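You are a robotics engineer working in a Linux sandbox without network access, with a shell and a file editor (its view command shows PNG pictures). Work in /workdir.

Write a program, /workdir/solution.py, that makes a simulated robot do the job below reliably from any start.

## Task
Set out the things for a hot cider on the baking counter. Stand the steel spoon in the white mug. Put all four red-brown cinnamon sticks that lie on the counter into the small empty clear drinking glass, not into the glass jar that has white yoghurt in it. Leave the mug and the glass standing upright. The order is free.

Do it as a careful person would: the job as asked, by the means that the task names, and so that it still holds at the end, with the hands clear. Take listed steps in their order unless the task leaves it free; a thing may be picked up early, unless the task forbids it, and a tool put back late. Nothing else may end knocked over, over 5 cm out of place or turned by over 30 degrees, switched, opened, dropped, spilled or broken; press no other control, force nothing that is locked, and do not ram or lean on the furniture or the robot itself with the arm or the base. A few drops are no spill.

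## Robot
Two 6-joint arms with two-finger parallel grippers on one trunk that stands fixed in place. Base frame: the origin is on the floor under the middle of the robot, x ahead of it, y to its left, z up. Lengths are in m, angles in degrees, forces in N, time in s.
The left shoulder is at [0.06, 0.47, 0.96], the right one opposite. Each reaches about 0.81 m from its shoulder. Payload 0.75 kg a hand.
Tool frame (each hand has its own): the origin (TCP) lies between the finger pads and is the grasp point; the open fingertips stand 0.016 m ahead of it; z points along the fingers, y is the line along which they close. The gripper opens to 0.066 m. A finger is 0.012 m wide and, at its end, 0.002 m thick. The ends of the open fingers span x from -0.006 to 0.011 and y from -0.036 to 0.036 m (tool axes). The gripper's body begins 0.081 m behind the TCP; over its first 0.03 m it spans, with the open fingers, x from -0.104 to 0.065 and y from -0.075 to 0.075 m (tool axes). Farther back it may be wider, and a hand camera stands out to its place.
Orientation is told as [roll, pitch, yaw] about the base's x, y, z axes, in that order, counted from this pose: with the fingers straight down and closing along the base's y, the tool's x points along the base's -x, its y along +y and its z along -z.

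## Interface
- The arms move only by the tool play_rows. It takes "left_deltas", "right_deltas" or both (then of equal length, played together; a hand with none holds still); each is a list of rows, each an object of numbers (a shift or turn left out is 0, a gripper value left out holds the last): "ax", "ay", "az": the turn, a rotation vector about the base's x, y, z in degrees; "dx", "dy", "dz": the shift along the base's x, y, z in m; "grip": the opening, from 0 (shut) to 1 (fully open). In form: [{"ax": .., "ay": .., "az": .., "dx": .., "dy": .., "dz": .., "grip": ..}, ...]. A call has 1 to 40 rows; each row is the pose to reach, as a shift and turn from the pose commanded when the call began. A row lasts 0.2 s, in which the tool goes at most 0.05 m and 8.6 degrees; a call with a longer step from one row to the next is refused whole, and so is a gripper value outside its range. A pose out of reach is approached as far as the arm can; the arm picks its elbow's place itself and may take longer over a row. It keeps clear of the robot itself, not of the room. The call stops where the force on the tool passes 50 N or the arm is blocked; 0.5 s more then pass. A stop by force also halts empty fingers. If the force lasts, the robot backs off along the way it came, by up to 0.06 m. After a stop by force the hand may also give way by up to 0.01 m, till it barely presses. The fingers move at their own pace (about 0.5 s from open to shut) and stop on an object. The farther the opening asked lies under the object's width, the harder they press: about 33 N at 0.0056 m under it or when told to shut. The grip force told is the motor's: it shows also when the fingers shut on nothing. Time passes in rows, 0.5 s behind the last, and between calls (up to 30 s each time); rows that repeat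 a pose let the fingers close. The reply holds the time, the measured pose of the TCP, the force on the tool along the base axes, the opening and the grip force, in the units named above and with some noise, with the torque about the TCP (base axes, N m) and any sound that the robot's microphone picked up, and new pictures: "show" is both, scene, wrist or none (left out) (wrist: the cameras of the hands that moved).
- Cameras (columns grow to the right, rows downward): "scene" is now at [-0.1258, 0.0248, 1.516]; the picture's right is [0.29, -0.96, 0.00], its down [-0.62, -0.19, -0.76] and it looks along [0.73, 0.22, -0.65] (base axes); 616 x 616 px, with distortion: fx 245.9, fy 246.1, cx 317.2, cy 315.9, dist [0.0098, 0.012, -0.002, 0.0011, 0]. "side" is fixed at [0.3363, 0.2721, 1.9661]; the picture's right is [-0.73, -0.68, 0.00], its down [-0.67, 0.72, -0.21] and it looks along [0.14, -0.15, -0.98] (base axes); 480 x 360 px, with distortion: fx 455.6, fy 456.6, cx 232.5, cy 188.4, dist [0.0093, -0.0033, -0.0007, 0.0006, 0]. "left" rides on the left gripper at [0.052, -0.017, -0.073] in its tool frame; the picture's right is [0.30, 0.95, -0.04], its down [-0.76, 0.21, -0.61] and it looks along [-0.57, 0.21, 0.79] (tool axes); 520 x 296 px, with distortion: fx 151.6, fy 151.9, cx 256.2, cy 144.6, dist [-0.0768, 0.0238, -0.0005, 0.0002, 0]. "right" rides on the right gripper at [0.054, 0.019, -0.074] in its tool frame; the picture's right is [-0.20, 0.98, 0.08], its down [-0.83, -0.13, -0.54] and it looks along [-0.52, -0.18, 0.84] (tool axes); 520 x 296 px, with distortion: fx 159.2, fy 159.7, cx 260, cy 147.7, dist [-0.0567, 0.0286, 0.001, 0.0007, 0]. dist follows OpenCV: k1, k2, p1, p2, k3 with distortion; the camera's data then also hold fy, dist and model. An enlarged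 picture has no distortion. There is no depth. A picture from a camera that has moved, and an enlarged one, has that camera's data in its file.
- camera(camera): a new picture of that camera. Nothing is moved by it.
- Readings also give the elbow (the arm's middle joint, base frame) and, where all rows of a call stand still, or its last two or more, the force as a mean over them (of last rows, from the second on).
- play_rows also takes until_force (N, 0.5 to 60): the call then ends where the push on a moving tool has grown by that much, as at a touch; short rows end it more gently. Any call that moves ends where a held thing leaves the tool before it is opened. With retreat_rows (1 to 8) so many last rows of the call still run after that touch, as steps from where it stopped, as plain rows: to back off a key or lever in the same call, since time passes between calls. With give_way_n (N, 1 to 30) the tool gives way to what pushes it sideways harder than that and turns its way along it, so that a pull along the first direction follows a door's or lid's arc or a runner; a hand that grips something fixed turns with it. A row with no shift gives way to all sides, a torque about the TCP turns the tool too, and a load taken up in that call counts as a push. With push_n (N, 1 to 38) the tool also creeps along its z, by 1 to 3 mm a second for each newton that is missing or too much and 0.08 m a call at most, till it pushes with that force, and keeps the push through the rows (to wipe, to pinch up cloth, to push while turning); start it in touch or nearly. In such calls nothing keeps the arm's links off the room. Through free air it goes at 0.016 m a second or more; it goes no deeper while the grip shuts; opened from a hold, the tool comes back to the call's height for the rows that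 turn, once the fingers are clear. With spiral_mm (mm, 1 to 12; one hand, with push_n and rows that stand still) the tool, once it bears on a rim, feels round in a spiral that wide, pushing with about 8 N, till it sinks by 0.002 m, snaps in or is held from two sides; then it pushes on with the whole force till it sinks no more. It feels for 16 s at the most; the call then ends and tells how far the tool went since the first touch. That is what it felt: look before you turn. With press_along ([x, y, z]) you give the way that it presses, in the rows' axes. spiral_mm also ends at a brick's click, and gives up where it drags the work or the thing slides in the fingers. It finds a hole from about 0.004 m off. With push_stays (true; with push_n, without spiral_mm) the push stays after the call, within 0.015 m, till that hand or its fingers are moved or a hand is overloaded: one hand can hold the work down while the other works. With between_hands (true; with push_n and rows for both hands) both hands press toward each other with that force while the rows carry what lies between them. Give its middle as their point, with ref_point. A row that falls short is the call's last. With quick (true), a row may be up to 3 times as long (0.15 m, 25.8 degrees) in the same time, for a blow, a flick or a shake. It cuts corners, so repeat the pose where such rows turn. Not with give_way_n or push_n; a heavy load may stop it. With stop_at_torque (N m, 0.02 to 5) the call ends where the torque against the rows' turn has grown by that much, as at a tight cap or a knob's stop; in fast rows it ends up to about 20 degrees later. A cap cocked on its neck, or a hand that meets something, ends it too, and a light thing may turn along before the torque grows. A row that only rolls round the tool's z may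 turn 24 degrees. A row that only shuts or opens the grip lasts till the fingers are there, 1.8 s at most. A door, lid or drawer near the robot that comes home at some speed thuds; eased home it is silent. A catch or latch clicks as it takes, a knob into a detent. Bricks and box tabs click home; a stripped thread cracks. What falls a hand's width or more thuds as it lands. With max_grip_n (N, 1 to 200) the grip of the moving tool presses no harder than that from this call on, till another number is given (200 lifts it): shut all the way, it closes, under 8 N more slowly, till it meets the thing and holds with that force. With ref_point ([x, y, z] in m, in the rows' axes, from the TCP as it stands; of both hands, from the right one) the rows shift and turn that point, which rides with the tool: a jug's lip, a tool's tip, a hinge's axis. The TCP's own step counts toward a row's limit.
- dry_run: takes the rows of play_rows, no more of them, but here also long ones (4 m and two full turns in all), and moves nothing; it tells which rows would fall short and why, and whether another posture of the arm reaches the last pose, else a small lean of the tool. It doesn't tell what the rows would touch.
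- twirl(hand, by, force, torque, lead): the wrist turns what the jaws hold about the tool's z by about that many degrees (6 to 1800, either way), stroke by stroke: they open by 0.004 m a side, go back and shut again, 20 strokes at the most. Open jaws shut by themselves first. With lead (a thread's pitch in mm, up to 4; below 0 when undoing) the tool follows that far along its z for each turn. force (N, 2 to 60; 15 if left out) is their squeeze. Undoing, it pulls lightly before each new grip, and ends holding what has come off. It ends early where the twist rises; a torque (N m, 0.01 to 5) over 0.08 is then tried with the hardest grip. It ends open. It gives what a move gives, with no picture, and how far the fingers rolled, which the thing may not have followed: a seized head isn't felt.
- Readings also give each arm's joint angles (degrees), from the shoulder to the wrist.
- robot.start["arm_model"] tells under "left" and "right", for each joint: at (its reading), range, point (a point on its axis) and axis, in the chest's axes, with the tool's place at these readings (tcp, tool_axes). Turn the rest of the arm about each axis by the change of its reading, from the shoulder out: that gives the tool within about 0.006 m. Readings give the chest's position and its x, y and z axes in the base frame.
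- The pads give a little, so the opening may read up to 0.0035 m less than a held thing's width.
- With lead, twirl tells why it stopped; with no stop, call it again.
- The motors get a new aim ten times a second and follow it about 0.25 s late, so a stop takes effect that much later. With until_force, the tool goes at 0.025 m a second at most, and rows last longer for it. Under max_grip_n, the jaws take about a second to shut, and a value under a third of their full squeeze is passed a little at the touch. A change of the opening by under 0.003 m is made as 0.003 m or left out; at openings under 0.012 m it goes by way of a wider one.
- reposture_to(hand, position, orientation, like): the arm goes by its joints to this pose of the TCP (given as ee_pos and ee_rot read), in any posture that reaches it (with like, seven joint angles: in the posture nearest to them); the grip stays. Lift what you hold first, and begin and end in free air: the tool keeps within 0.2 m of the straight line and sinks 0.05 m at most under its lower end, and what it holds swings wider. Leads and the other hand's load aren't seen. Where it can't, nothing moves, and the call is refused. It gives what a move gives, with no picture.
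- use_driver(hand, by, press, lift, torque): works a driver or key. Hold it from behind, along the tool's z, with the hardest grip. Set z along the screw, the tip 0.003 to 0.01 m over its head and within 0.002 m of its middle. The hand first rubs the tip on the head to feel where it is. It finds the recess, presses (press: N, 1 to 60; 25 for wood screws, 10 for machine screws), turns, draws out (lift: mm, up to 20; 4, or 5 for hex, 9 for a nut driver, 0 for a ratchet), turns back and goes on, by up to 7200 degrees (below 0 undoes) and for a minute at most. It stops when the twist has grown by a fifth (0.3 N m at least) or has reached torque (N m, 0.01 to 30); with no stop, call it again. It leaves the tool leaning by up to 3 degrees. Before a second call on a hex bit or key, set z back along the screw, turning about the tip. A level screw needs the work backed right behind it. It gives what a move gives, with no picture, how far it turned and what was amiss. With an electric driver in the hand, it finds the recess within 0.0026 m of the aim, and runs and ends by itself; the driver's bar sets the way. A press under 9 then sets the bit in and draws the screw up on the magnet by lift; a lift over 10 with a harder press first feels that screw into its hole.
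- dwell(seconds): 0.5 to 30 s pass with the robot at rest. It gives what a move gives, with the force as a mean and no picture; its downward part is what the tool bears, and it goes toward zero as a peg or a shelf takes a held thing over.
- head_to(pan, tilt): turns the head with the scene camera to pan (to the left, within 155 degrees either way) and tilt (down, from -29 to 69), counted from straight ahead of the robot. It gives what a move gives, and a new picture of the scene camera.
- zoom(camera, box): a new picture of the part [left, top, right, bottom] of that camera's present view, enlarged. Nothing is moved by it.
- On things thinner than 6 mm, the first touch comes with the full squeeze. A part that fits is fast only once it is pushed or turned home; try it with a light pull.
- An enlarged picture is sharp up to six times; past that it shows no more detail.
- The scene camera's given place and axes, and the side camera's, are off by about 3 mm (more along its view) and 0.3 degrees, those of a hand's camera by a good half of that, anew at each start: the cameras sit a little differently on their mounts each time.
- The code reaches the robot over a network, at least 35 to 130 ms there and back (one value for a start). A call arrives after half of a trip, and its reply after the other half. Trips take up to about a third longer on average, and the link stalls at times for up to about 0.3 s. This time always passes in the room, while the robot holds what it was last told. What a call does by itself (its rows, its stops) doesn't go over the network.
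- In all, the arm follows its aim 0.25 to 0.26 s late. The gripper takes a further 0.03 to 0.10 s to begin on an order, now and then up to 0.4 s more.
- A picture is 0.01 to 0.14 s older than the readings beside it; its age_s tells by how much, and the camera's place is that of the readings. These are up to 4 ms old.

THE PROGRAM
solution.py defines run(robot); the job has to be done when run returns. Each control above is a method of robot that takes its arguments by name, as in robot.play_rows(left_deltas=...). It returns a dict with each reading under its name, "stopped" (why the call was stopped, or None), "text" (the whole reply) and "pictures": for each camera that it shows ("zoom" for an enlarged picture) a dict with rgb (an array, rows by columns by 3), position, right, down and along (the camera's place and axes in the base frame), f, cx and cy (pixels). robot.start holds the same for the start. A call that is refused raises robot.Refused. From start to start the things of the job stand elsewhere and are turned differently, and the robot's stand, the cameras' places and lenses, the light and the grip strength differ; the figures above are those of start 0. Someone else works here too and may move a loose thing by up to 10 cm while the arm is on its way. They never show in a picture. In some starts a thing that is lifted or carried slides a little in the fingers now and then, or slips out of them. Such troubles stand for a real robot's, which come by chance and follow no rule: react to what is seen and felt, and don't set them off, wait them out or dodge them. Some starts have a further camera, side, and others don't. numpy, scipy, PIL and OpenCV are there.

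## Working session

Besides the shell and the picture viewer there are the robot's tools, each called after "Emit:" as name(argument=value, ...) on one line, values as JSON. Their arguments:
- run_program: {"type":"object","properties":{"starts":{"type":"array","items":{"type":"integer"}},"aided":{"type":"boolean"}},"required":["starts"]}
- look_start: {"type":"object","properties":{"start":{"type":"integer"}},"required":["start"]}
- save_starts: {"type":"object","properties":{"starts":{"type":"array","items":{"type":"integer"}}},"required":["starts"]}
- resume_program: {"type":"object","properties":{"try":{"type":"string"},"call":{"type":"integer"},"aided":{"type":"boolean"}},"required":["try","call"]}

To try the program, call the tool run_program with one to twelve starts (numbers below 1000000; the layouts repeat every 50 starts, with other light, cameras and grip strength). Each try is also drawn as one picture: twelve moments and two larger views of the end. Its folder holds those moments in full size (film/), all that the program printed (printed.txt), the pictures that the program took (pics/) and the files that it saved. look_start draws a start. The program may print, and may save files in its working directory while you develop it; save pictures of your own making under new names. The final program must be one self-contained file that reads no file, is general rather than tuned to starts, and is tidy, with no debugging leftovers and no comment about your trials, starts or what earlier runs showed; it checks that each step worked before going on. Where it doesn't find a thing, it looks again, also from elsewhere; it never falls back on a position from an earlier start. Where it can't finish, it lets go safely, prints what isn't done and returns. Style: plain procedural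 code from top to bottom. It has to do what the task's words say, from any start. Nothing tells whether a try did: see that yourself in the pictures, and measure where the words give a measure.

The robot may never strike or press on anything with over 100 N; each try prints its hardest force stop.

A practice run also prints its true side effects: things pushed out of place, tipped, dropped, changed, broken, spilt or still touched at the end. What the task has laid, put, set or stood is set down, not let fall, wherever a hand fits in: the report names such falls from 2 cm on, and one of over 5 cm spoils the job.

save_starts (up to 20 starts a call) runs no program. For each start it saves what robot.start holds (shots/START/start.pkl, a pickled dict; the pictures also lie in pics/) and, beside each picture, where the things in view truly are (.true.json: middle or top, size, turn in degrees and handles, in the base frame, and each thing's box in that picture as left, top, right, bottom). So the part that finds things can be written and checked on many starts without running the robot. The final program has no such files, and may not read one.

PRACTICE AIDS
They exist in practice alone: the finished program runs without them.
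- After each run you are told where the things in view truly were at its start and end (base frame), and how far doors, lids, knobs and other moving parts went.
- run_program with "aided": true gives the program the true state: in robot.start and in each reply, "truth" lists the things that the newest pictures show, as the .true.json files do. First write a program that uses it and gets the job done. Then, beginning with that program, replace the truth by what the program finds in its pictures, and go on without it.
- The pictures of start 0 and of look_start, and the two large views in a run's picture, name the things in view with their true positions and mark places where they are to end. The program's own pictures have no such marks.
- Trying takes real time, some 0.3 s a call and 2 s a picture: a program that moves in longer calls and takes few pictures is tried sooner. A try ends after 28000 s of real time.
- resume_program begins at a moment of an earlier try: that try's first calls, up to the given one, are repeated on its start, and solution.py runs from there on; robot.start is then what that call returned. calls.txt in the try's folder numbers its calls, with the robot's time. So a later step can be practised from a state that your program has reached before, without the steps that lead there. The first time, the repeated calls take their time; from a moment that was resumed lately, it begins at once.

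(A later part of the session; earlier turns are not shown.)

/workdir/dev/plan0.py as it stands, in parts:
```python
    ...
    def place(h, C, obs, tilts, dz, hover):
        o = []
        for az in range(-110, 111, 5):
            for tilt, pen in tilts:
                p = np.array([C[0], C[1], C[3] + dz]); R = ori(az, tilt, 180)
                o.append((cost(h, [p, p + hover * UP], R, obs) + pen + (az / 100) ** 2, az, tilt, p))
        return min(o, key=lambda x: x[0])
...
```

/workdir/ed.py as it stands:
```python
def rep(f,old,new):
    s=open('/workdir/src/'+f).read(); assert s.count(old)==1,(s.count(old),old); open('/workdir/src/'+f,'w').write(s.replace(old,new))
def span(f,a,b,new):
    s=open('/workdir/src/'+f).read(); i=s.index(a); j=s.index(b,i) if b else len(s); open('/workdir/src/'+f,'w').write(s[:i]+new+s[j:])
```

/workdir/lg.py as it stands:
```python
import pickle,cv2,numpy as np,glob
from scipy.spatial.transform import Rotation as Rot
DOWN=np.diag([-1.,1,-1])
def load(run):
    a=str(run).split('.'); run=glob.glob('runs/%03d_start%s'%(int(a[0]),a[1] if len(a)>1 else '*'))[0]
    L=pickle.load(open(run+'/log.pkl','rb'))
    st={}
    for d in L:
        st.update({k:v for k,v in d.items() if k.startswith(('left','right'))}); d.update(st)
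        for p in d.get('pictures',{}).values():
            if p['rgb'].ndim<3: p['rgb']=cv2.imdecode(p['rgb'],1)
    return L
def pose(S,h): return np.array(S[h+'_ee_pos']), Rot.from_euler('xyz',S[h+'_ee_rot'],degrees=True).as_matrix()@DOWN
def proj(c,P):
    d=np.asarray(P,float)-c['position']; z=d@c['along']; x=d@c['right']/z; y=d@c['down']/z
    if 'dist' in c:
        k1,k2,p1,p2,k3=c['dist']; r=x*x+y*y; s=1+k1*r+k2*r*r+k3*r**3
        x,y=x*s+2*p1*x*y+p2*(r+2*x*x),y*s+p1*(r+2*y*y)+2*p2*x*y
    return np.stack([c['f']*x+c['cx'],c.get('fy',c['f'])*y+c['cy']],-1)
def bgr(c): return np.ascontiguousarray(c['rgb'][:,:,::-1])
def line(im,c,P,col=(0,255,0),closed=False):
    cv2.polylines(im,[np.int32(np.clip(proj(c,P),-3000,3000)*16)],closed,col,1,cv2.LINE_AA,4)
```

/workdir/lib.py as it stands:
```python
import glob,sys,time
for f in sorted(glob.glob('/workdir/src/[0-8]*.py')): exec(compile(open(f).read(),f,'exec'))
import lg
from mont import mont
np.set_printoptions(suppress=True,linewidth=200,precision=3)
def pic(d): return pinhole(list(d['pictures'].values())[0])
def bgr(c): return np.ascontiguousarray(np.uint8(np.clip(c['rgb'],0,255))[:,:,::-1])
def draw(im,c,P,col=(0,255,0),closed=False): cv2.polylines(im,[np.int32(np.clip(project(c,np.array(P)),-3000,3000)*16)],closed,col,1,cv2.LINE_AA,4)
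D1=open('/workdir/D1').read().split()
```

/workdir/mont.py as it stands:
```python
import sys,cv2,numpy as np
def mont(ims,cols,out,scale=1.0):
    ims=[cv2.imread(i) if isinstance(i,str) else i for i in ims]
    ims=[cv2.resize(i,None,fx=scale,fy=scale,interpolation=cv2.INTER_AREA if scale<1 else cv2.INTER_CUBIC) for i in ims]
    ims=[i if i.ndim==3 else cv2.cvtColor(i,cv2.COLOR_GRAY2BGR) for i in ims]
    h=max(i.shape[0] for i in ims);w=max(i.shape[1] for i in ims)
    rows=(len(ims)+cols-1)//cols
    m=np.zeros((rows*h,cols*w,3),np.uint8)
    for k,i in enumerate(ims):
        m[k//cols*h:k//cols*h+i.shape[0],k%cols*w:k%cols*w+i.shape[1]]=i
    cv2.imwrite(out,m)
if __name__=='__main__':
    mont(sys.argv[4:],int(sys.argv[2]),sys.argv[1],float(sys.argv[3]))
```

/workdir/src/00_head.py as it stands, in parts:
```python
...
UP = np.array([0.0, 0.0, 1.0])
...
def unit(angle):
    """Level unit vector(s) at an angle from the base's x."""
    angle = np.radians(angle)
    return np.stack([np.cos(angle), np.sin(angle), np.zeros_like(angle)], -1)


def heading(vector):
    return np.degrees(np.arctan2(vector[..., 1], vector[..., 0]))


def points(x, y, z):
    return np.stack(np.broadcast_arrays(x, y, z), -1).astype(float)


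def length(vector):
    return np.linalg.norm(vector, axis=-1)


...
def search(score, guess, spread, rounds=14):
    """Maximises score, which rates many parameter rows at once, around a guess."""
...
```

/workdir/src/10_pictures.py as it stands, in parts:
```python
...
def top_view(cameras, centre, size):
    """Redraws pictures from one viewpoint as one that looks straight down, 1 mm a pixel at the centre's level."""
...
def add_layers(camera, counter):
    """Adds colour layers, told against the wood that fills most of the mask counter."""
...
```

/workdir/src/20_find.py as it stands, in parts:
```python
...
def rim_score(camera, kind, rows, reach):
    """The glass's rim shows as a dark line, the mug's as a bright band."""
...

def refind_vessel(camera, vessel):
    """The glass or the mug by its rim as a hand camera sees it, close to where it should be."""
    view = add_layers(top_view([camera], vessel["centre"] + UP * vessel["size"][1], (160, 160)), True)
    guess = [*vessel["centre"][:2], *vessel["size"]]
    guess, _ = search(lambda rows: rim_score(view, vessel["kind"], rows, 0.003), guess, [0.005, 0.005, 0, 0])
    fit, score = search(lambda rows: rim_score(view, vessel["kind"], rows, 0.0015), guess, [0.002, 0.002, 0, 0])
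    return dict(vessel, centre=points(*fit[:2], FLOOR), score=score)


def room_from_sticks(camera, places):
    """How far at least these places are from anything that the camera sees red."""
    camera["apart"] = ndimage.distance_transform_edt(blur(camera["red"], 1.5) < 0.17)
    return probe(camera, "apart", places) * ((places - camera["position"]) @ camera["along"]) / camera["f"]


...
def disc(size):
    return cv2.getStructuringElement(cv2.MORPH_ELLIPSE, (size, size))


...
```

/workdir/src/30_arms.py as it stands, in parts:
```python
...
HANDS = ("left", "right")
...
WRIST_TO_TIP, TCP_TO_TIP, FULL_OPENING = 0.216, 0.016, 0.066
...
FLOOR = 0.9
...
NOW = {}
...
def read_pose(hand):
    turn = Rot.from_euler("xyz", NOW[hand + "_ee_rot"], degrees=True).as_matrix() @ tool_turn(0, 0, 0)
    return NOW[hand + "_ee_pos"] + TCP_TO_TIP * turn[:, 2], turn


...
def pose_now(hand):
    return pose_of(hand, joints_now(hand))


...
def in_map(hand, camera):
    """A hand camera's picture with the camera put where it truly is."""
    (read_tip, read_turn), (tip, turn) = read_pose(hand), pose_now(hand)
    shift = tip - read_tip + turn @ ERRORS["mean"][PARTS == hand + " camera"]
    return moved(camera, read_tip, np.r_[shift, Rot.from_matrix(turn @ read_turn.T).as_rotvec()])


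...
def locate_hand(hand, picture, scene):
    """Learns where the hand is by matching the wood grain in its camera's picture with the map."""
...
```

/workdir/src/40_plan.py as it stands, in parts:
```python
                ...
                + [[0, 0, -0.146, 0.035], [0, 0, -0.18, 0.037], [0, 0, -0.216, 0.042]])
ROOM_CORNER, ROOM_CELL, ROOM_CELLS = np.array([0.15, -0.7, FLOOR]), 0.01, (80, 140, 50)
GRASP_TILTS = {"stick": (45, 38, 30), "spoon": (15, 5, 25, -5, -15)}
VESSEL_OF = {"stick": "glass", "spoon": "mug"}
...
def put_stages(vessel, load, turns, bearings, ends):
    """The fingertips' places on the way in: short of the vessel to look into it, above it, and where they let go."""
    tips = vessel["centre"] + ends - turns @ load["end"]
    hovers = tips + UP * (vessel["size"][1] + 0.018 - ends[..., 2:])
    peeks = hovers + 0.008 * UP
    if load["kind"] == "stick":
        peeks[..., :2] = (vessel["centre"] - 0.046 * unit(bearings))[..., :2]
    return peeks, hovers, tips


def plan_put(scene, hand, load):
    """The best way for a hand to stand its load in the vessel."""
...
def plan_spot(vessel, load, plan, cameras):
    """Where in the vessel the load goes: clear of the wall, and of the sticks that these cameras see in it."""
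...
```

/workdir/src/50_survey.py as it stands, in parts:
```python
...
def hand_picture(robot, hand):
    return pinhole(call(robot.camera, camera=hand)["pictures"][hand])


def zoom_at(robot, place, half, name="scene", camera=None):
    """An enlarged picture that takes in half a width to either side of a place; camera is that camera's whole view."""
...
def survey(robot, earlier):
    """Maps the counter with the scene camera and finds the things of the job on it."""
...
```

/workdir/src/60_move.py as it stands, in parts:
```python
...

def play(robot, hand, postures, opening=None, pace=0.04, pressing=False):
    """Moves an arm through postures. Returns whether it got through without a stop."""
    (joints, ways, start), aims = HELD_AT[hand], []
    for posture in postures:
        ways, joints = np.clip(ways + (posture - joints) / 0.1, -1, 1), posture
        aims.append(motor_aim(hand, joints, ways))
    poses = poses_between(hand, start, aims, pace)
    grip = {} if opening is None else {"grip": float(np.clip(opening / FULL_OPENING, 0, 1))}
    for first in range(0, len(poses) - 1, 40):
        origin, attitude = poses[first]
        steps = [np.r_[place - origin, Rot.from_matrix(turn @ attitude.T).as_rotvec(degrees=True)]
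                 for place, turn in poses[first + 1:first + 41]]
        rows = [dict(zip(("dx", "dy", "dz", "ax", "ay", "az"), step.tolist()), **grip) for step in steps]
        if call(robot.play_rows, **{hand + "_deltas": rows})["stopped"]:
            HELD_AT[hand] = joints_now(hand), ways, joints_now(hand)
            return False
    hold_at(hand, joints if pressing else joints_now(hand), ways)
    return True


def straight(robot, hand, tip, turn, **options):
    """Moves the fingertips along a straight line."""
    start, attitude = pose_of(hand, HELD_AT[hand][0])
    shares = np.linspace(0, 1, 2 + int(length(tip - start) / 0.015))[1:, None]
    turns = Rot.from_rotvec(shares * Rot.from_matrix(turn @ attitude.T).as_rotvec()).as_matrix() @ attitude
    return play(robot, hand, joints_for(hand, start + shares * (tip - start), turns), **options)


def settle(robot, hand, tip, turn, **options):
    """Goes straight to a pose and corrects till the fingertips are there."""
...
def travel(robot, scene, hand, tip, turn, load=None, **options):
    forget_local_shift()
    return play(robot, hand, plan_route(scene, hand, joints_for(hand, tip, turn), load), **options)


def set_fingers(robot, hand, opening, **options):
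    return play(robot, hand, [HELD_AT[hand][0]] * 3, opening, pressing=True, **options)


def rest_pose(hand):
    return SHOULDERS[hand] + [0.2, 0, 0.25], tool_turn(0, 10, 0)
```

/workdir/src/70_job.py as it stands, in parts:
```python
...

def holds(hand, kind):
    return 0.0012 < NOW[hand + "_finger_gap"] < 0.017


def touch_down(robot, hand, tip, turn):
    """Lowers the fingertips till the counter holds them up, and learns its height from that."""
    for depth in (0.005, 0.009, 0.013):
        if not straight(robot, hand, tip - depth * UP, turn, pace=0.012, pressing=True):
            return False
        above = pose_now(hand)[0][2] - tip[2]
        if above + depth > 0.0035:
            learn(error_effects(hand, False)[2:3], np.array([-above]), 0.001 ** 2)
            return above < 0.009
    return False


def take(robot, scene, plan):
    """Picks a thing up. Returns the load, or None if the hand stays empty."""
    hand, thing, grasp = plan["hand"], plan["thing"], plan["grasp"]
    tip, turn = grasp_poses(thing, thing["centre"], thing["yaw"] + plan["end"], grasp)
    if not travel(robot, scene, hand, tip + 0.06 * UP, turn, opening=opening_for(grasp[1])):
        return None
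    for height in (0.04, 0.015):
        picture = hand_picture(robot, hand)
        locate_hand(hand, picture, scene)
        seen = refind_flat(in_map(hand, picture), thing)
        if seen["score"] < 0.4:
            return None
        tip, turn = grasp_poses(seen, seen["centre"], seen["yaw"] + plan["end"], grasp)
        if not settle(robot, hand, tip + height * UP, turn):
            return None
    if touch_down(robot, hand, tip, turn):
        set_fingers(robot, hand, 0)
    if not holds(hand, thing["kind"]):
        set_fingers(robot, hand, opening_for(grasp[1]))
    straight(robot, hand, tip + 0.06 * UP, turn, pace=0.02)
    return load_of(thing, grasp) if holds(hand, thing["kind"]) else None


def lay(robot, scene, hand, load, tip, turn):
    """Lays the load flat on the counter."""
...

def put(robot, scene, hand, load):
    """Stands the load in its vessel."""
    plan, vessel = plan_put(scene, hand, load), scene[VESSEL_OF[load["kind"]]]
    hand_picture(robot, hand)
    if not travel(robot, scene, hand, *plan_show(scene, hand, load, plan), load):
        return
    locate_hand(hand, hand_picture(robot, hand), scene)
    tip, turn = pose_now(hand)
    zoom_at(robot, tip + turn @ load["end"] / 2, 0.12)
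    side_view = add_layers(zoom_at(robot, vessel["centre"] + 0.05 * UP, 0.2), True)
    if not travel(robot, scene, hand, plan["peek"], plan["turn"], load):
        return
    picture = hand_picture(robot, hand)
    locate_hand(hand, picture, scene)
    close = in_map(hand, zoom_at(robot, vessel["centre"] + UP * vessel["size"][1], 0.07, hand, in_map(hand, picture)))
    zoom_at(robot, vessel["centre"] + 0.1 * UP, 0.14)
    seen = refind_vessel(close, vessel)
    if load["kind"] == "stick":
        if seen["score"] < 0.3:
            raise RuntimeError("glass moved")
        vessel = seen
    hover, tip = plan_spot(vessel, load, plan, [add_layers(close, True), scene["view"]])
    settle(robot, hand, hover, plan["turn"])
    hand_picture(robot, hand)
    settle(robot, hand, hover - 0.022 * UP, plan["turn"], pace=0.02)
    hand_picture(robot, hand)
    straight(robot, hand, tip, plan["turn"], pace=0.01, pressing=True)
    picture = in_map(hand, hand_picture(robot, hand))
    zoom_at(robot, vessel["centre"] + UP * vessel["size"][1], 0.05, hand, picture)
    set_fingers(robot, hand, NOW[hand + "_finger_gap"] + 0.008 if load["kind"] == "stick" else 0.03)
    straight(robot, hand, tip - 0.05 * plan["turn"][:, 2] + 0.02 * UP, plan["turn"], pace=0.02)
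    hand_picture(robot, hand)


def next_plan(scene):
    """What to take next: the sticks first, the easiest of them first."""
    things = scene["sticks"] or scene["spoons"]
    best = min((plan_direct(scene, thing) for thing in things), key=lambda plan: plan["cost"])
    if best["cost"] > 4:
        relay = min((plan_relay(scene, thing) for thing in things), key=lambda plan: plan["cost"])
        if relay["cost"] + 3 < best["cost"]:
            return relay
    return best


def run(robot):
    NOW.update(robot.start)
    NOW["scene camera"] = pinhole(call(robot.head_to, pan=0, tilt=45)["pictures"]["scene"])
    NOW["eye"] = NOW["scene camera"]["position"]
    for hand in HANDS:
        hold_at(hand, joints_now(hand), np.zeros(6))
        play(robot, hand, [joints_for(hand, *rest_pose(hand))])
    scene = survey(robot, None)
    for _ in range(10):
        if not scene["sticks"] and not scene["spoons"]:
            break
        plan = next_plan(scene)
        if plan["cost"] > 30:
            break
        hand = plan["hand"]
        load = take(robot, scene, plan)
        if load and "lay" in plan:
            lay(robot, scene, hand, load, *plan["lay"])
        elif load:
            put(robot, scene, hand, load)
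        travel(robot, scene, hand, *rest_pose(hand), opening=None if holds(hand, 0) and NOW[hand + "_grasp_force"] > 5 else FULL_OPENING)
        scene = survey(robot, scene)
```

```bash
cd /workdir; cat > t17.py <<'E'
from lib import *
for r in ['8.2','8.3','8.4','8.6','8.8','8.9','8.12','8.16']:
    L=lg.load(r); o=''; NOW['eye']=pic(L[1])['position']
    for h in HANDS:
        NOW.update(L[0]); tip,turn=read_pose(h); o+=str(np.int32((L[0]['pictures'][h]['position']-tip)@turn*1000))
    for i,d in enumerate(L):
        for t in d.get('trace',[]):
            if t[0]=='plan_put': o+=' | t%d'%t[2]['tilt']
            if t[0]=='refind_vessel' and t[2]['kind']=='glass': o+=' %.2f d%.0f'%(t[2]['score'],1000*length(t[2]['centre']-t[1][1]['centre']))
    print(r,o)
E
python3 t17.py; cat t11.py
```

```text
8.2 [ 54  -9 -91][ 46   9 -86] | t30 0.73 d1 | t35 0.64 d1 | t35 0.61 d1 | t35 0.65 d1 | t75
8.3 [ 53 -14 -88][ 47  16 -86] | t30 0.75 d1 | t30 0.74 d1 | t35 0.69 d1 | t40 0.57 d0 | t75
8.4 [ 53 -18 -90][ 55  13 -90] | t50 0.50 d1 | t55 0.34 d8 | t50 0.44 d1 | t50 0.41 d1 | t65
8.6 [ 56 -12 -91][ 50  12 -88] | t45 0.61 d1 | t45 0.58 d1 | t45 0.59 d1 | t45 0.57 d0 | t65
8.8 [ 49  -9 -87][ 53   8 -84] | t30 0.62 d1 | t35 0.61 d1 | t25 0.72 d1 | t25 0.73 d2 | t70
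8.9 [ 49 -15 -88][ 53   9 -90] | t40 0.56 d0 | t45 0.48 d1 | t45 0.47 d1 | t45 0.44 d1 | t80
8.12 [ 46 -17 -88][ 50  19 -84] | t35 0.68 d2 | t30 0.68 d2 | t35 0.56 d2 | t35 0.60 d2 | t70
8.16 [ 47 -11 -86][ 47   8 -87] | t50 0.47 d1 | t55 0.46 d1 | t55 0.45 d1 | t55 0.44 d1 | t65
from lib import *; import pickle,tr
NOW['eye']=np.array([-0.125,0,1.516])
for s in range(20):
    T=tr.truth(s); t0=time.time()
    M=min((t for t in T if t['name']=='mug'),key=lambda t:abs(t['centre'][1])); mc=np.array(M['centre'])-unit(M['yaw'])*(M['size'][0]-M['size'][1])/2
    G=[t for t in T if t['name']=='glass'][0]
    mug=dict(kind='mug',centre=points(*mc[:2],FLOOR),size=np.array([M['size'][1]/2,M['size'][2]])); mug['handle']=[mug['centre']+unit(M['yaw'])*mug['size'][0]*1.65+UP*0.08]
    glass=dict(kind='glass',centre=points(*G['centre'][:2],FLOOR),size=np.array([G['size'][1]/2,G['size'][2]]))
    flat=[dict(kind=t['name'].split()[-1],centre=points(*t['centre'][:2],FLOOR),yaw=t['yaw'],length=t['size'][0]) for t in T if t['name'] in('spoon','cinnamon stick')]
    flat.sort(key=lambda t:t['kind'])
    v=top_view([dict(position=NOW['eye'],right=unit(-90),down=unit(180),along=-UP,f=1,cx=1,cy=1,rgb=np.zeros((3,3,3),np.uint8))],np.array([0.55,0,FLOOR]),(800,1400))
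    v['behind']=ground(v,FLOOR)[...,0]-min(t['centre'][0] for t in flat)+0.035
    scene=dict(view=v,room=np.ones(ROOM_CELLS),glass=glass,mug=mug,things=[glass,mug]+flat); o=[]
    for t in flat:
        p=plan_direct(scene,t); txt='%s %.1f t%d s%d'%(p['hand'][0],p['cost'],*p['grasp'][:2])
        if p['cost']<99 and len(o)<2:
            ld=load_of(t,p['grasp']); q=plan_put(scene,p['hand'],ld); txt+=' [%.1f b%d t%d drop %d]'%(q['cost'],q['bearing'],q['tilt'],((q['tip']+q['turn']@ld['end'])[2]-FLOOR-0.006)*1000)
        if p['cost']>4: r=plan_relay(scene,t); txt+=' R%s %.1f'%(r.get('hand','-')[0],r['cost'])
        o.append(txt)
    print(s,' | '.join(o),'%.0fs'%(time.time()-t0))
```

```bash
cd /workdir; cat > t18.py <<'E'
from lib import *
ims=[]
def flips(a,b):
    wa,wb=[(v['white']>0.5)&(v['light']>0) for v in (a,b)]
    f=(wa&(b['wood']>0)&(b['white']<0.25))|(wb&(a['wood']>0)&(a['white']<0.25))
    return cv2.morphologyEx(np.uint8(f),cv2.MORPH_OPEN,disc(5))
for r in ['8.2','8.3','8.4','8.6','8.8','8.9','8.12','8.16']:
    L=lg.load(r); NOW['eye']=pic(L[1])['position']
    i,t=[(i,t) for i,d in enumerate(L) for t in d.get('trace',[]) if t[0]=='refind_vessel' and t[2]['kind']=='mug'][-1]
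    mug=t[1][1]; j=[k for k in range(i) if 'look_at_vessel' in L[k]['tag']][-1]
    c=mug['centre']+0.05*unit(heading(mug['centre']-NOW['eye'])); S=(260,170)
    b=add_layers(top_view([pic(L[i])],c,S),True); o=[]
    for sh in [(0,0),(0.012,0),(-0.012,0),(0,0.012),(0,-0.012),(0.03,0),(-0.03,0),(0,0.03),(0,-0.03)]:
        a=add_layers(top_view([pic(L[j])],c-[*sh,0],S),True); f=flips(a,b); o.append(int(f.sum()))
        if sh==(0,0): im=bgr(b); im[f>0]=(255,0,255); ims+=[bgr(a),im,np.uint8(np.clip(b['white']*200+50,0,255))]
    print(r,o)
mont(ims,9,'v/a.png')
E
python3 t18.py
```

```text
8.2 [0, 2413, 2613, 2068, 2859, 4424, 4993, 4481, 5887]
8.3 [0, 2443, 2697, 3343, 3969, 5361, 6944, 8244, 9482]
8.4 [0, 697, 785, 1777, 1671, 1719, 2578, 5152, 4719]
8.6 [0, 1158, 1358, 3522, 3215, 2956, 3871, 7353, 6554]
8.8 [0, 249, 323, 1648, 1557, 1129, 1328, 5096, 4750]
8.9 [163, 1529, 1292, 4554, 4396, 4308, 3937, 8392, 9018]
8.12 [0, 1501, 1496, 2528, 2902, 3763, 3950, 6345, 6985]
8.16 [0, 659, 582, 2050, 1885, 2069, 2001, 5869, 5839]
```

View /workdir/v/a.png

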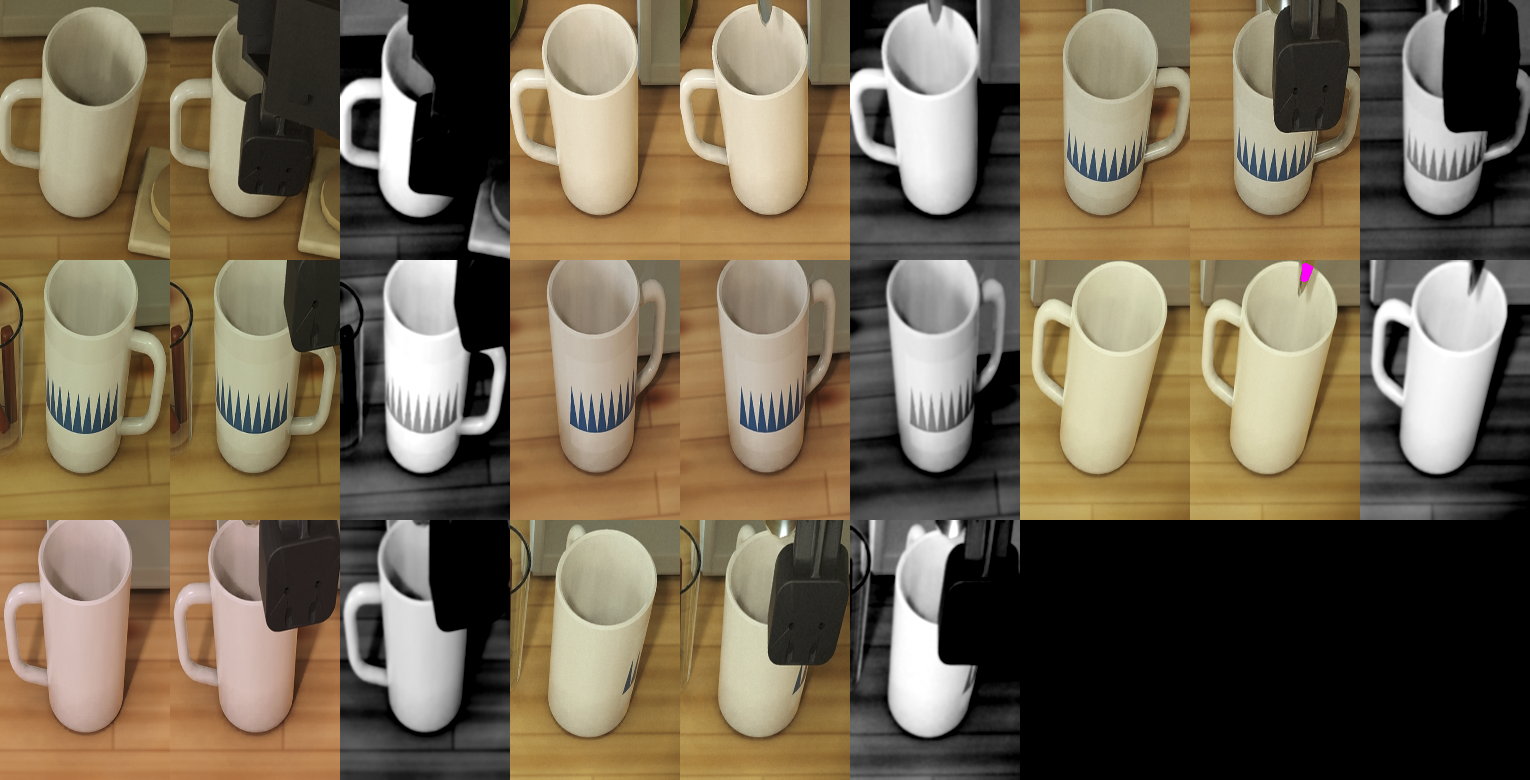

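```bash
cd /workdir; cat > e1.py <<'E'
from ed import *
span('20_find.py','def refind_vessel','def room_from_sticks','''def refind_glass(camera, glass):
    """The glass by its rim as a hand camera sees it, close to where it should be."""
    view = add_layers(top_view([camera], glass["centre"] + UP * glass["size"][1], (160, 160)), True)
    guess = [*glass["centre"][:2], *glass["size"]]
    guess, _ = search(lambda rows: rim_score(view, "glass", rows, 0.003), guess, [0.004, 0.004, 0, 0])
    fit, score = search(lambda rows: rim_score(view, "glass", rows, 0.0015), guess, [0.002, 0.002, 0, 0])
    return dict(glass, centre=points(*fit[:2], FLOOR), score=score)


def mug_has_moved(before, now, mug):
    """Whether white has turned into wood or wood into white about the mug, between two pictures from one place."""
    middle = mug["centre"] + 0.035 * unit(heading(mug["centre"] - now["position"]))
    views = [add_layers(top_view([camera], middle, (220, 170)), True) for camera in (before, now)]
    white = [(view["white"] > 0.5) & (view["light"] > 0) for view in views]
    wood = [(view["white"] < 0.25) & (view["wood"] > 0) for view in views]
    changed = np.uint8(white[0] & wood[1] | wood[0] & white[1])
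    return cv2.morphologyEx(changed, cv2.MORPH_OPEN, disc(5)).sum() > 600


''')
rep('40_plan.py','''        peeks[..., :2] = (vessel["centre"] - 0.046 * unit(bearings))[..., :2]
''','''        sights = turns @ PAST_FINGERS
        short = np.maximum(0.04 - 0.09 * (sights * unit(bearings)).sum(-1) / np.minimum(sights[..., 2], -0.07), 0.04)
        peeks[..., :2] = (vessel["centre"] - short[..., None] * unit(bearings))[..., :2]
''')
rep('40_plan.py','''ROOM_CORNER, ROOM_CELL,''','''PAST_FINGERS = np.array([-0.052, 0, 0.088])  # From the hand's camera to the fingertips.
ROOM_CORNER, ROOM_CELL,''')
rep('60_move.py','pace=0.04, pressing=False):','pace=0.04, pressing=False, **options):')
rep('60_move.py','''**{hand + "_deltas": rows})''','''**{hand + "_deltas": rows}, **options)''')
span('70_job.py','def holds','def touch_down','''GRIP_FORCES = {"stick": 9, "spoon": 200}


def holds(hand):
    return 0.0012 < NOW[hand + "_finger_gap"] < 0.017 and NOW[hand + "_grasp_force"] > 3


''')
rep('70_job.py','''        set_fingers(robot, hand, 0)
    if not holds(hand, thing["kind"]):''','''        set_fingers(robot, hand, 0, max_grip_n=GRIP_FORCES[thing["kind"]])
    if not holds(hand):''')
rep('70_job.py','if holds(hand, thing["kind"]) else None','if holds(hand) else None')
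span('70_job.py','def put(','def next_plan','''def put(robot, scene, hand, load):
    """Stands the load in its vessel. Returns whether it was let go there."""
    plan, vessel = plan_put(scene, hand, load), scene[VESSEL_OF[load["kind"]]]
    if plan["cost"] > 40 or not travel(robot, scene, hand, plan["peek"], plan["turn"], load):
        return False
    picture, cameras, turn = hand_picture(robot, hand), [scene["view"]], plan["turn"]
    locate_hand(hand, picture, scene)
    outer = zoom_at(robot, vessel["centre"] + 0.1 * UP, 0.14)
    if load["kind"] == "stick":
        close = in_map(hand, zoom_at(robot, vessel["centre"] + UP * vessel["size"][1], 0.07, hand, in_map(hand, picture)))
        vessel = refind_glass(close, vessel)
        cameras.append(add_layers(close, True))
        if vessel["score"] < 0.35:
            return False
    elif mug_has_moved(scene["view"], outer, vessel):
        return False
    hover, tip = plan_spot(vessel, load, plan, cameras)
    if not (settle(robot, hand, hover, turn) and settle(robot, hand, hover - 0.011 * UP, turn, pace=0.02)):
        return False
    if not straight(robot, hand, tip, turn, pace=0.01, pressing=True) or length(pose_now(hand)[0] - tip) > 0.02:
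        straight(robot, hand, hover, turn, pace=0.02)
        return False
    hand_picture(robot, hand)  # LOG
    set_fingers(robot, hand, NOW[hand + "_finger_gap"] + 0.006 if load["kind"] == "stick" else 0.03)
    straight(robot, hand, tip - 0.05 * turn[:, 2] + 0.02 * UP, turn, pace=0.02)
    hand_picture(robot, hand)  # LOG
    return True


''')
span('70_job.py','    scene = survey(robot, None)',None,'''    scene, load, placed = survey(robot, None), None, []
    for _ in range(16):
        if not load:
            scene["sticks"] = scene["sticks"][:4 - placed.count("stick")]
            if not scene["sticks"] and not scene["spoons"]:
                break
            plan = next_plan(scene)
            if plan["cost"] > 40:
                break
            hand = plan["hand"]
            load = take(robot, scene, plan)
        if load and "lay" in plan:
            lay(robot, scene, hand, load, *plan["lay"])
        elif load and put(robot, scene, hand, load):
            placed.append(load["kind"])
        travel(robot, scene, hand, *rest_pose(hand), load if holds(hand) else None)
        if not holds(hand):
            load = None
            set_fingers(robot, hand, FULL_OPENING)
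        scene = survey(robot, scene)
    print(placed)
''')
rep('90_debug.py','refind_vessel','refind_glass mug_has_moved')
E
python3 e1.py && ./mk.sh
```

```text
1135 solution.py
```

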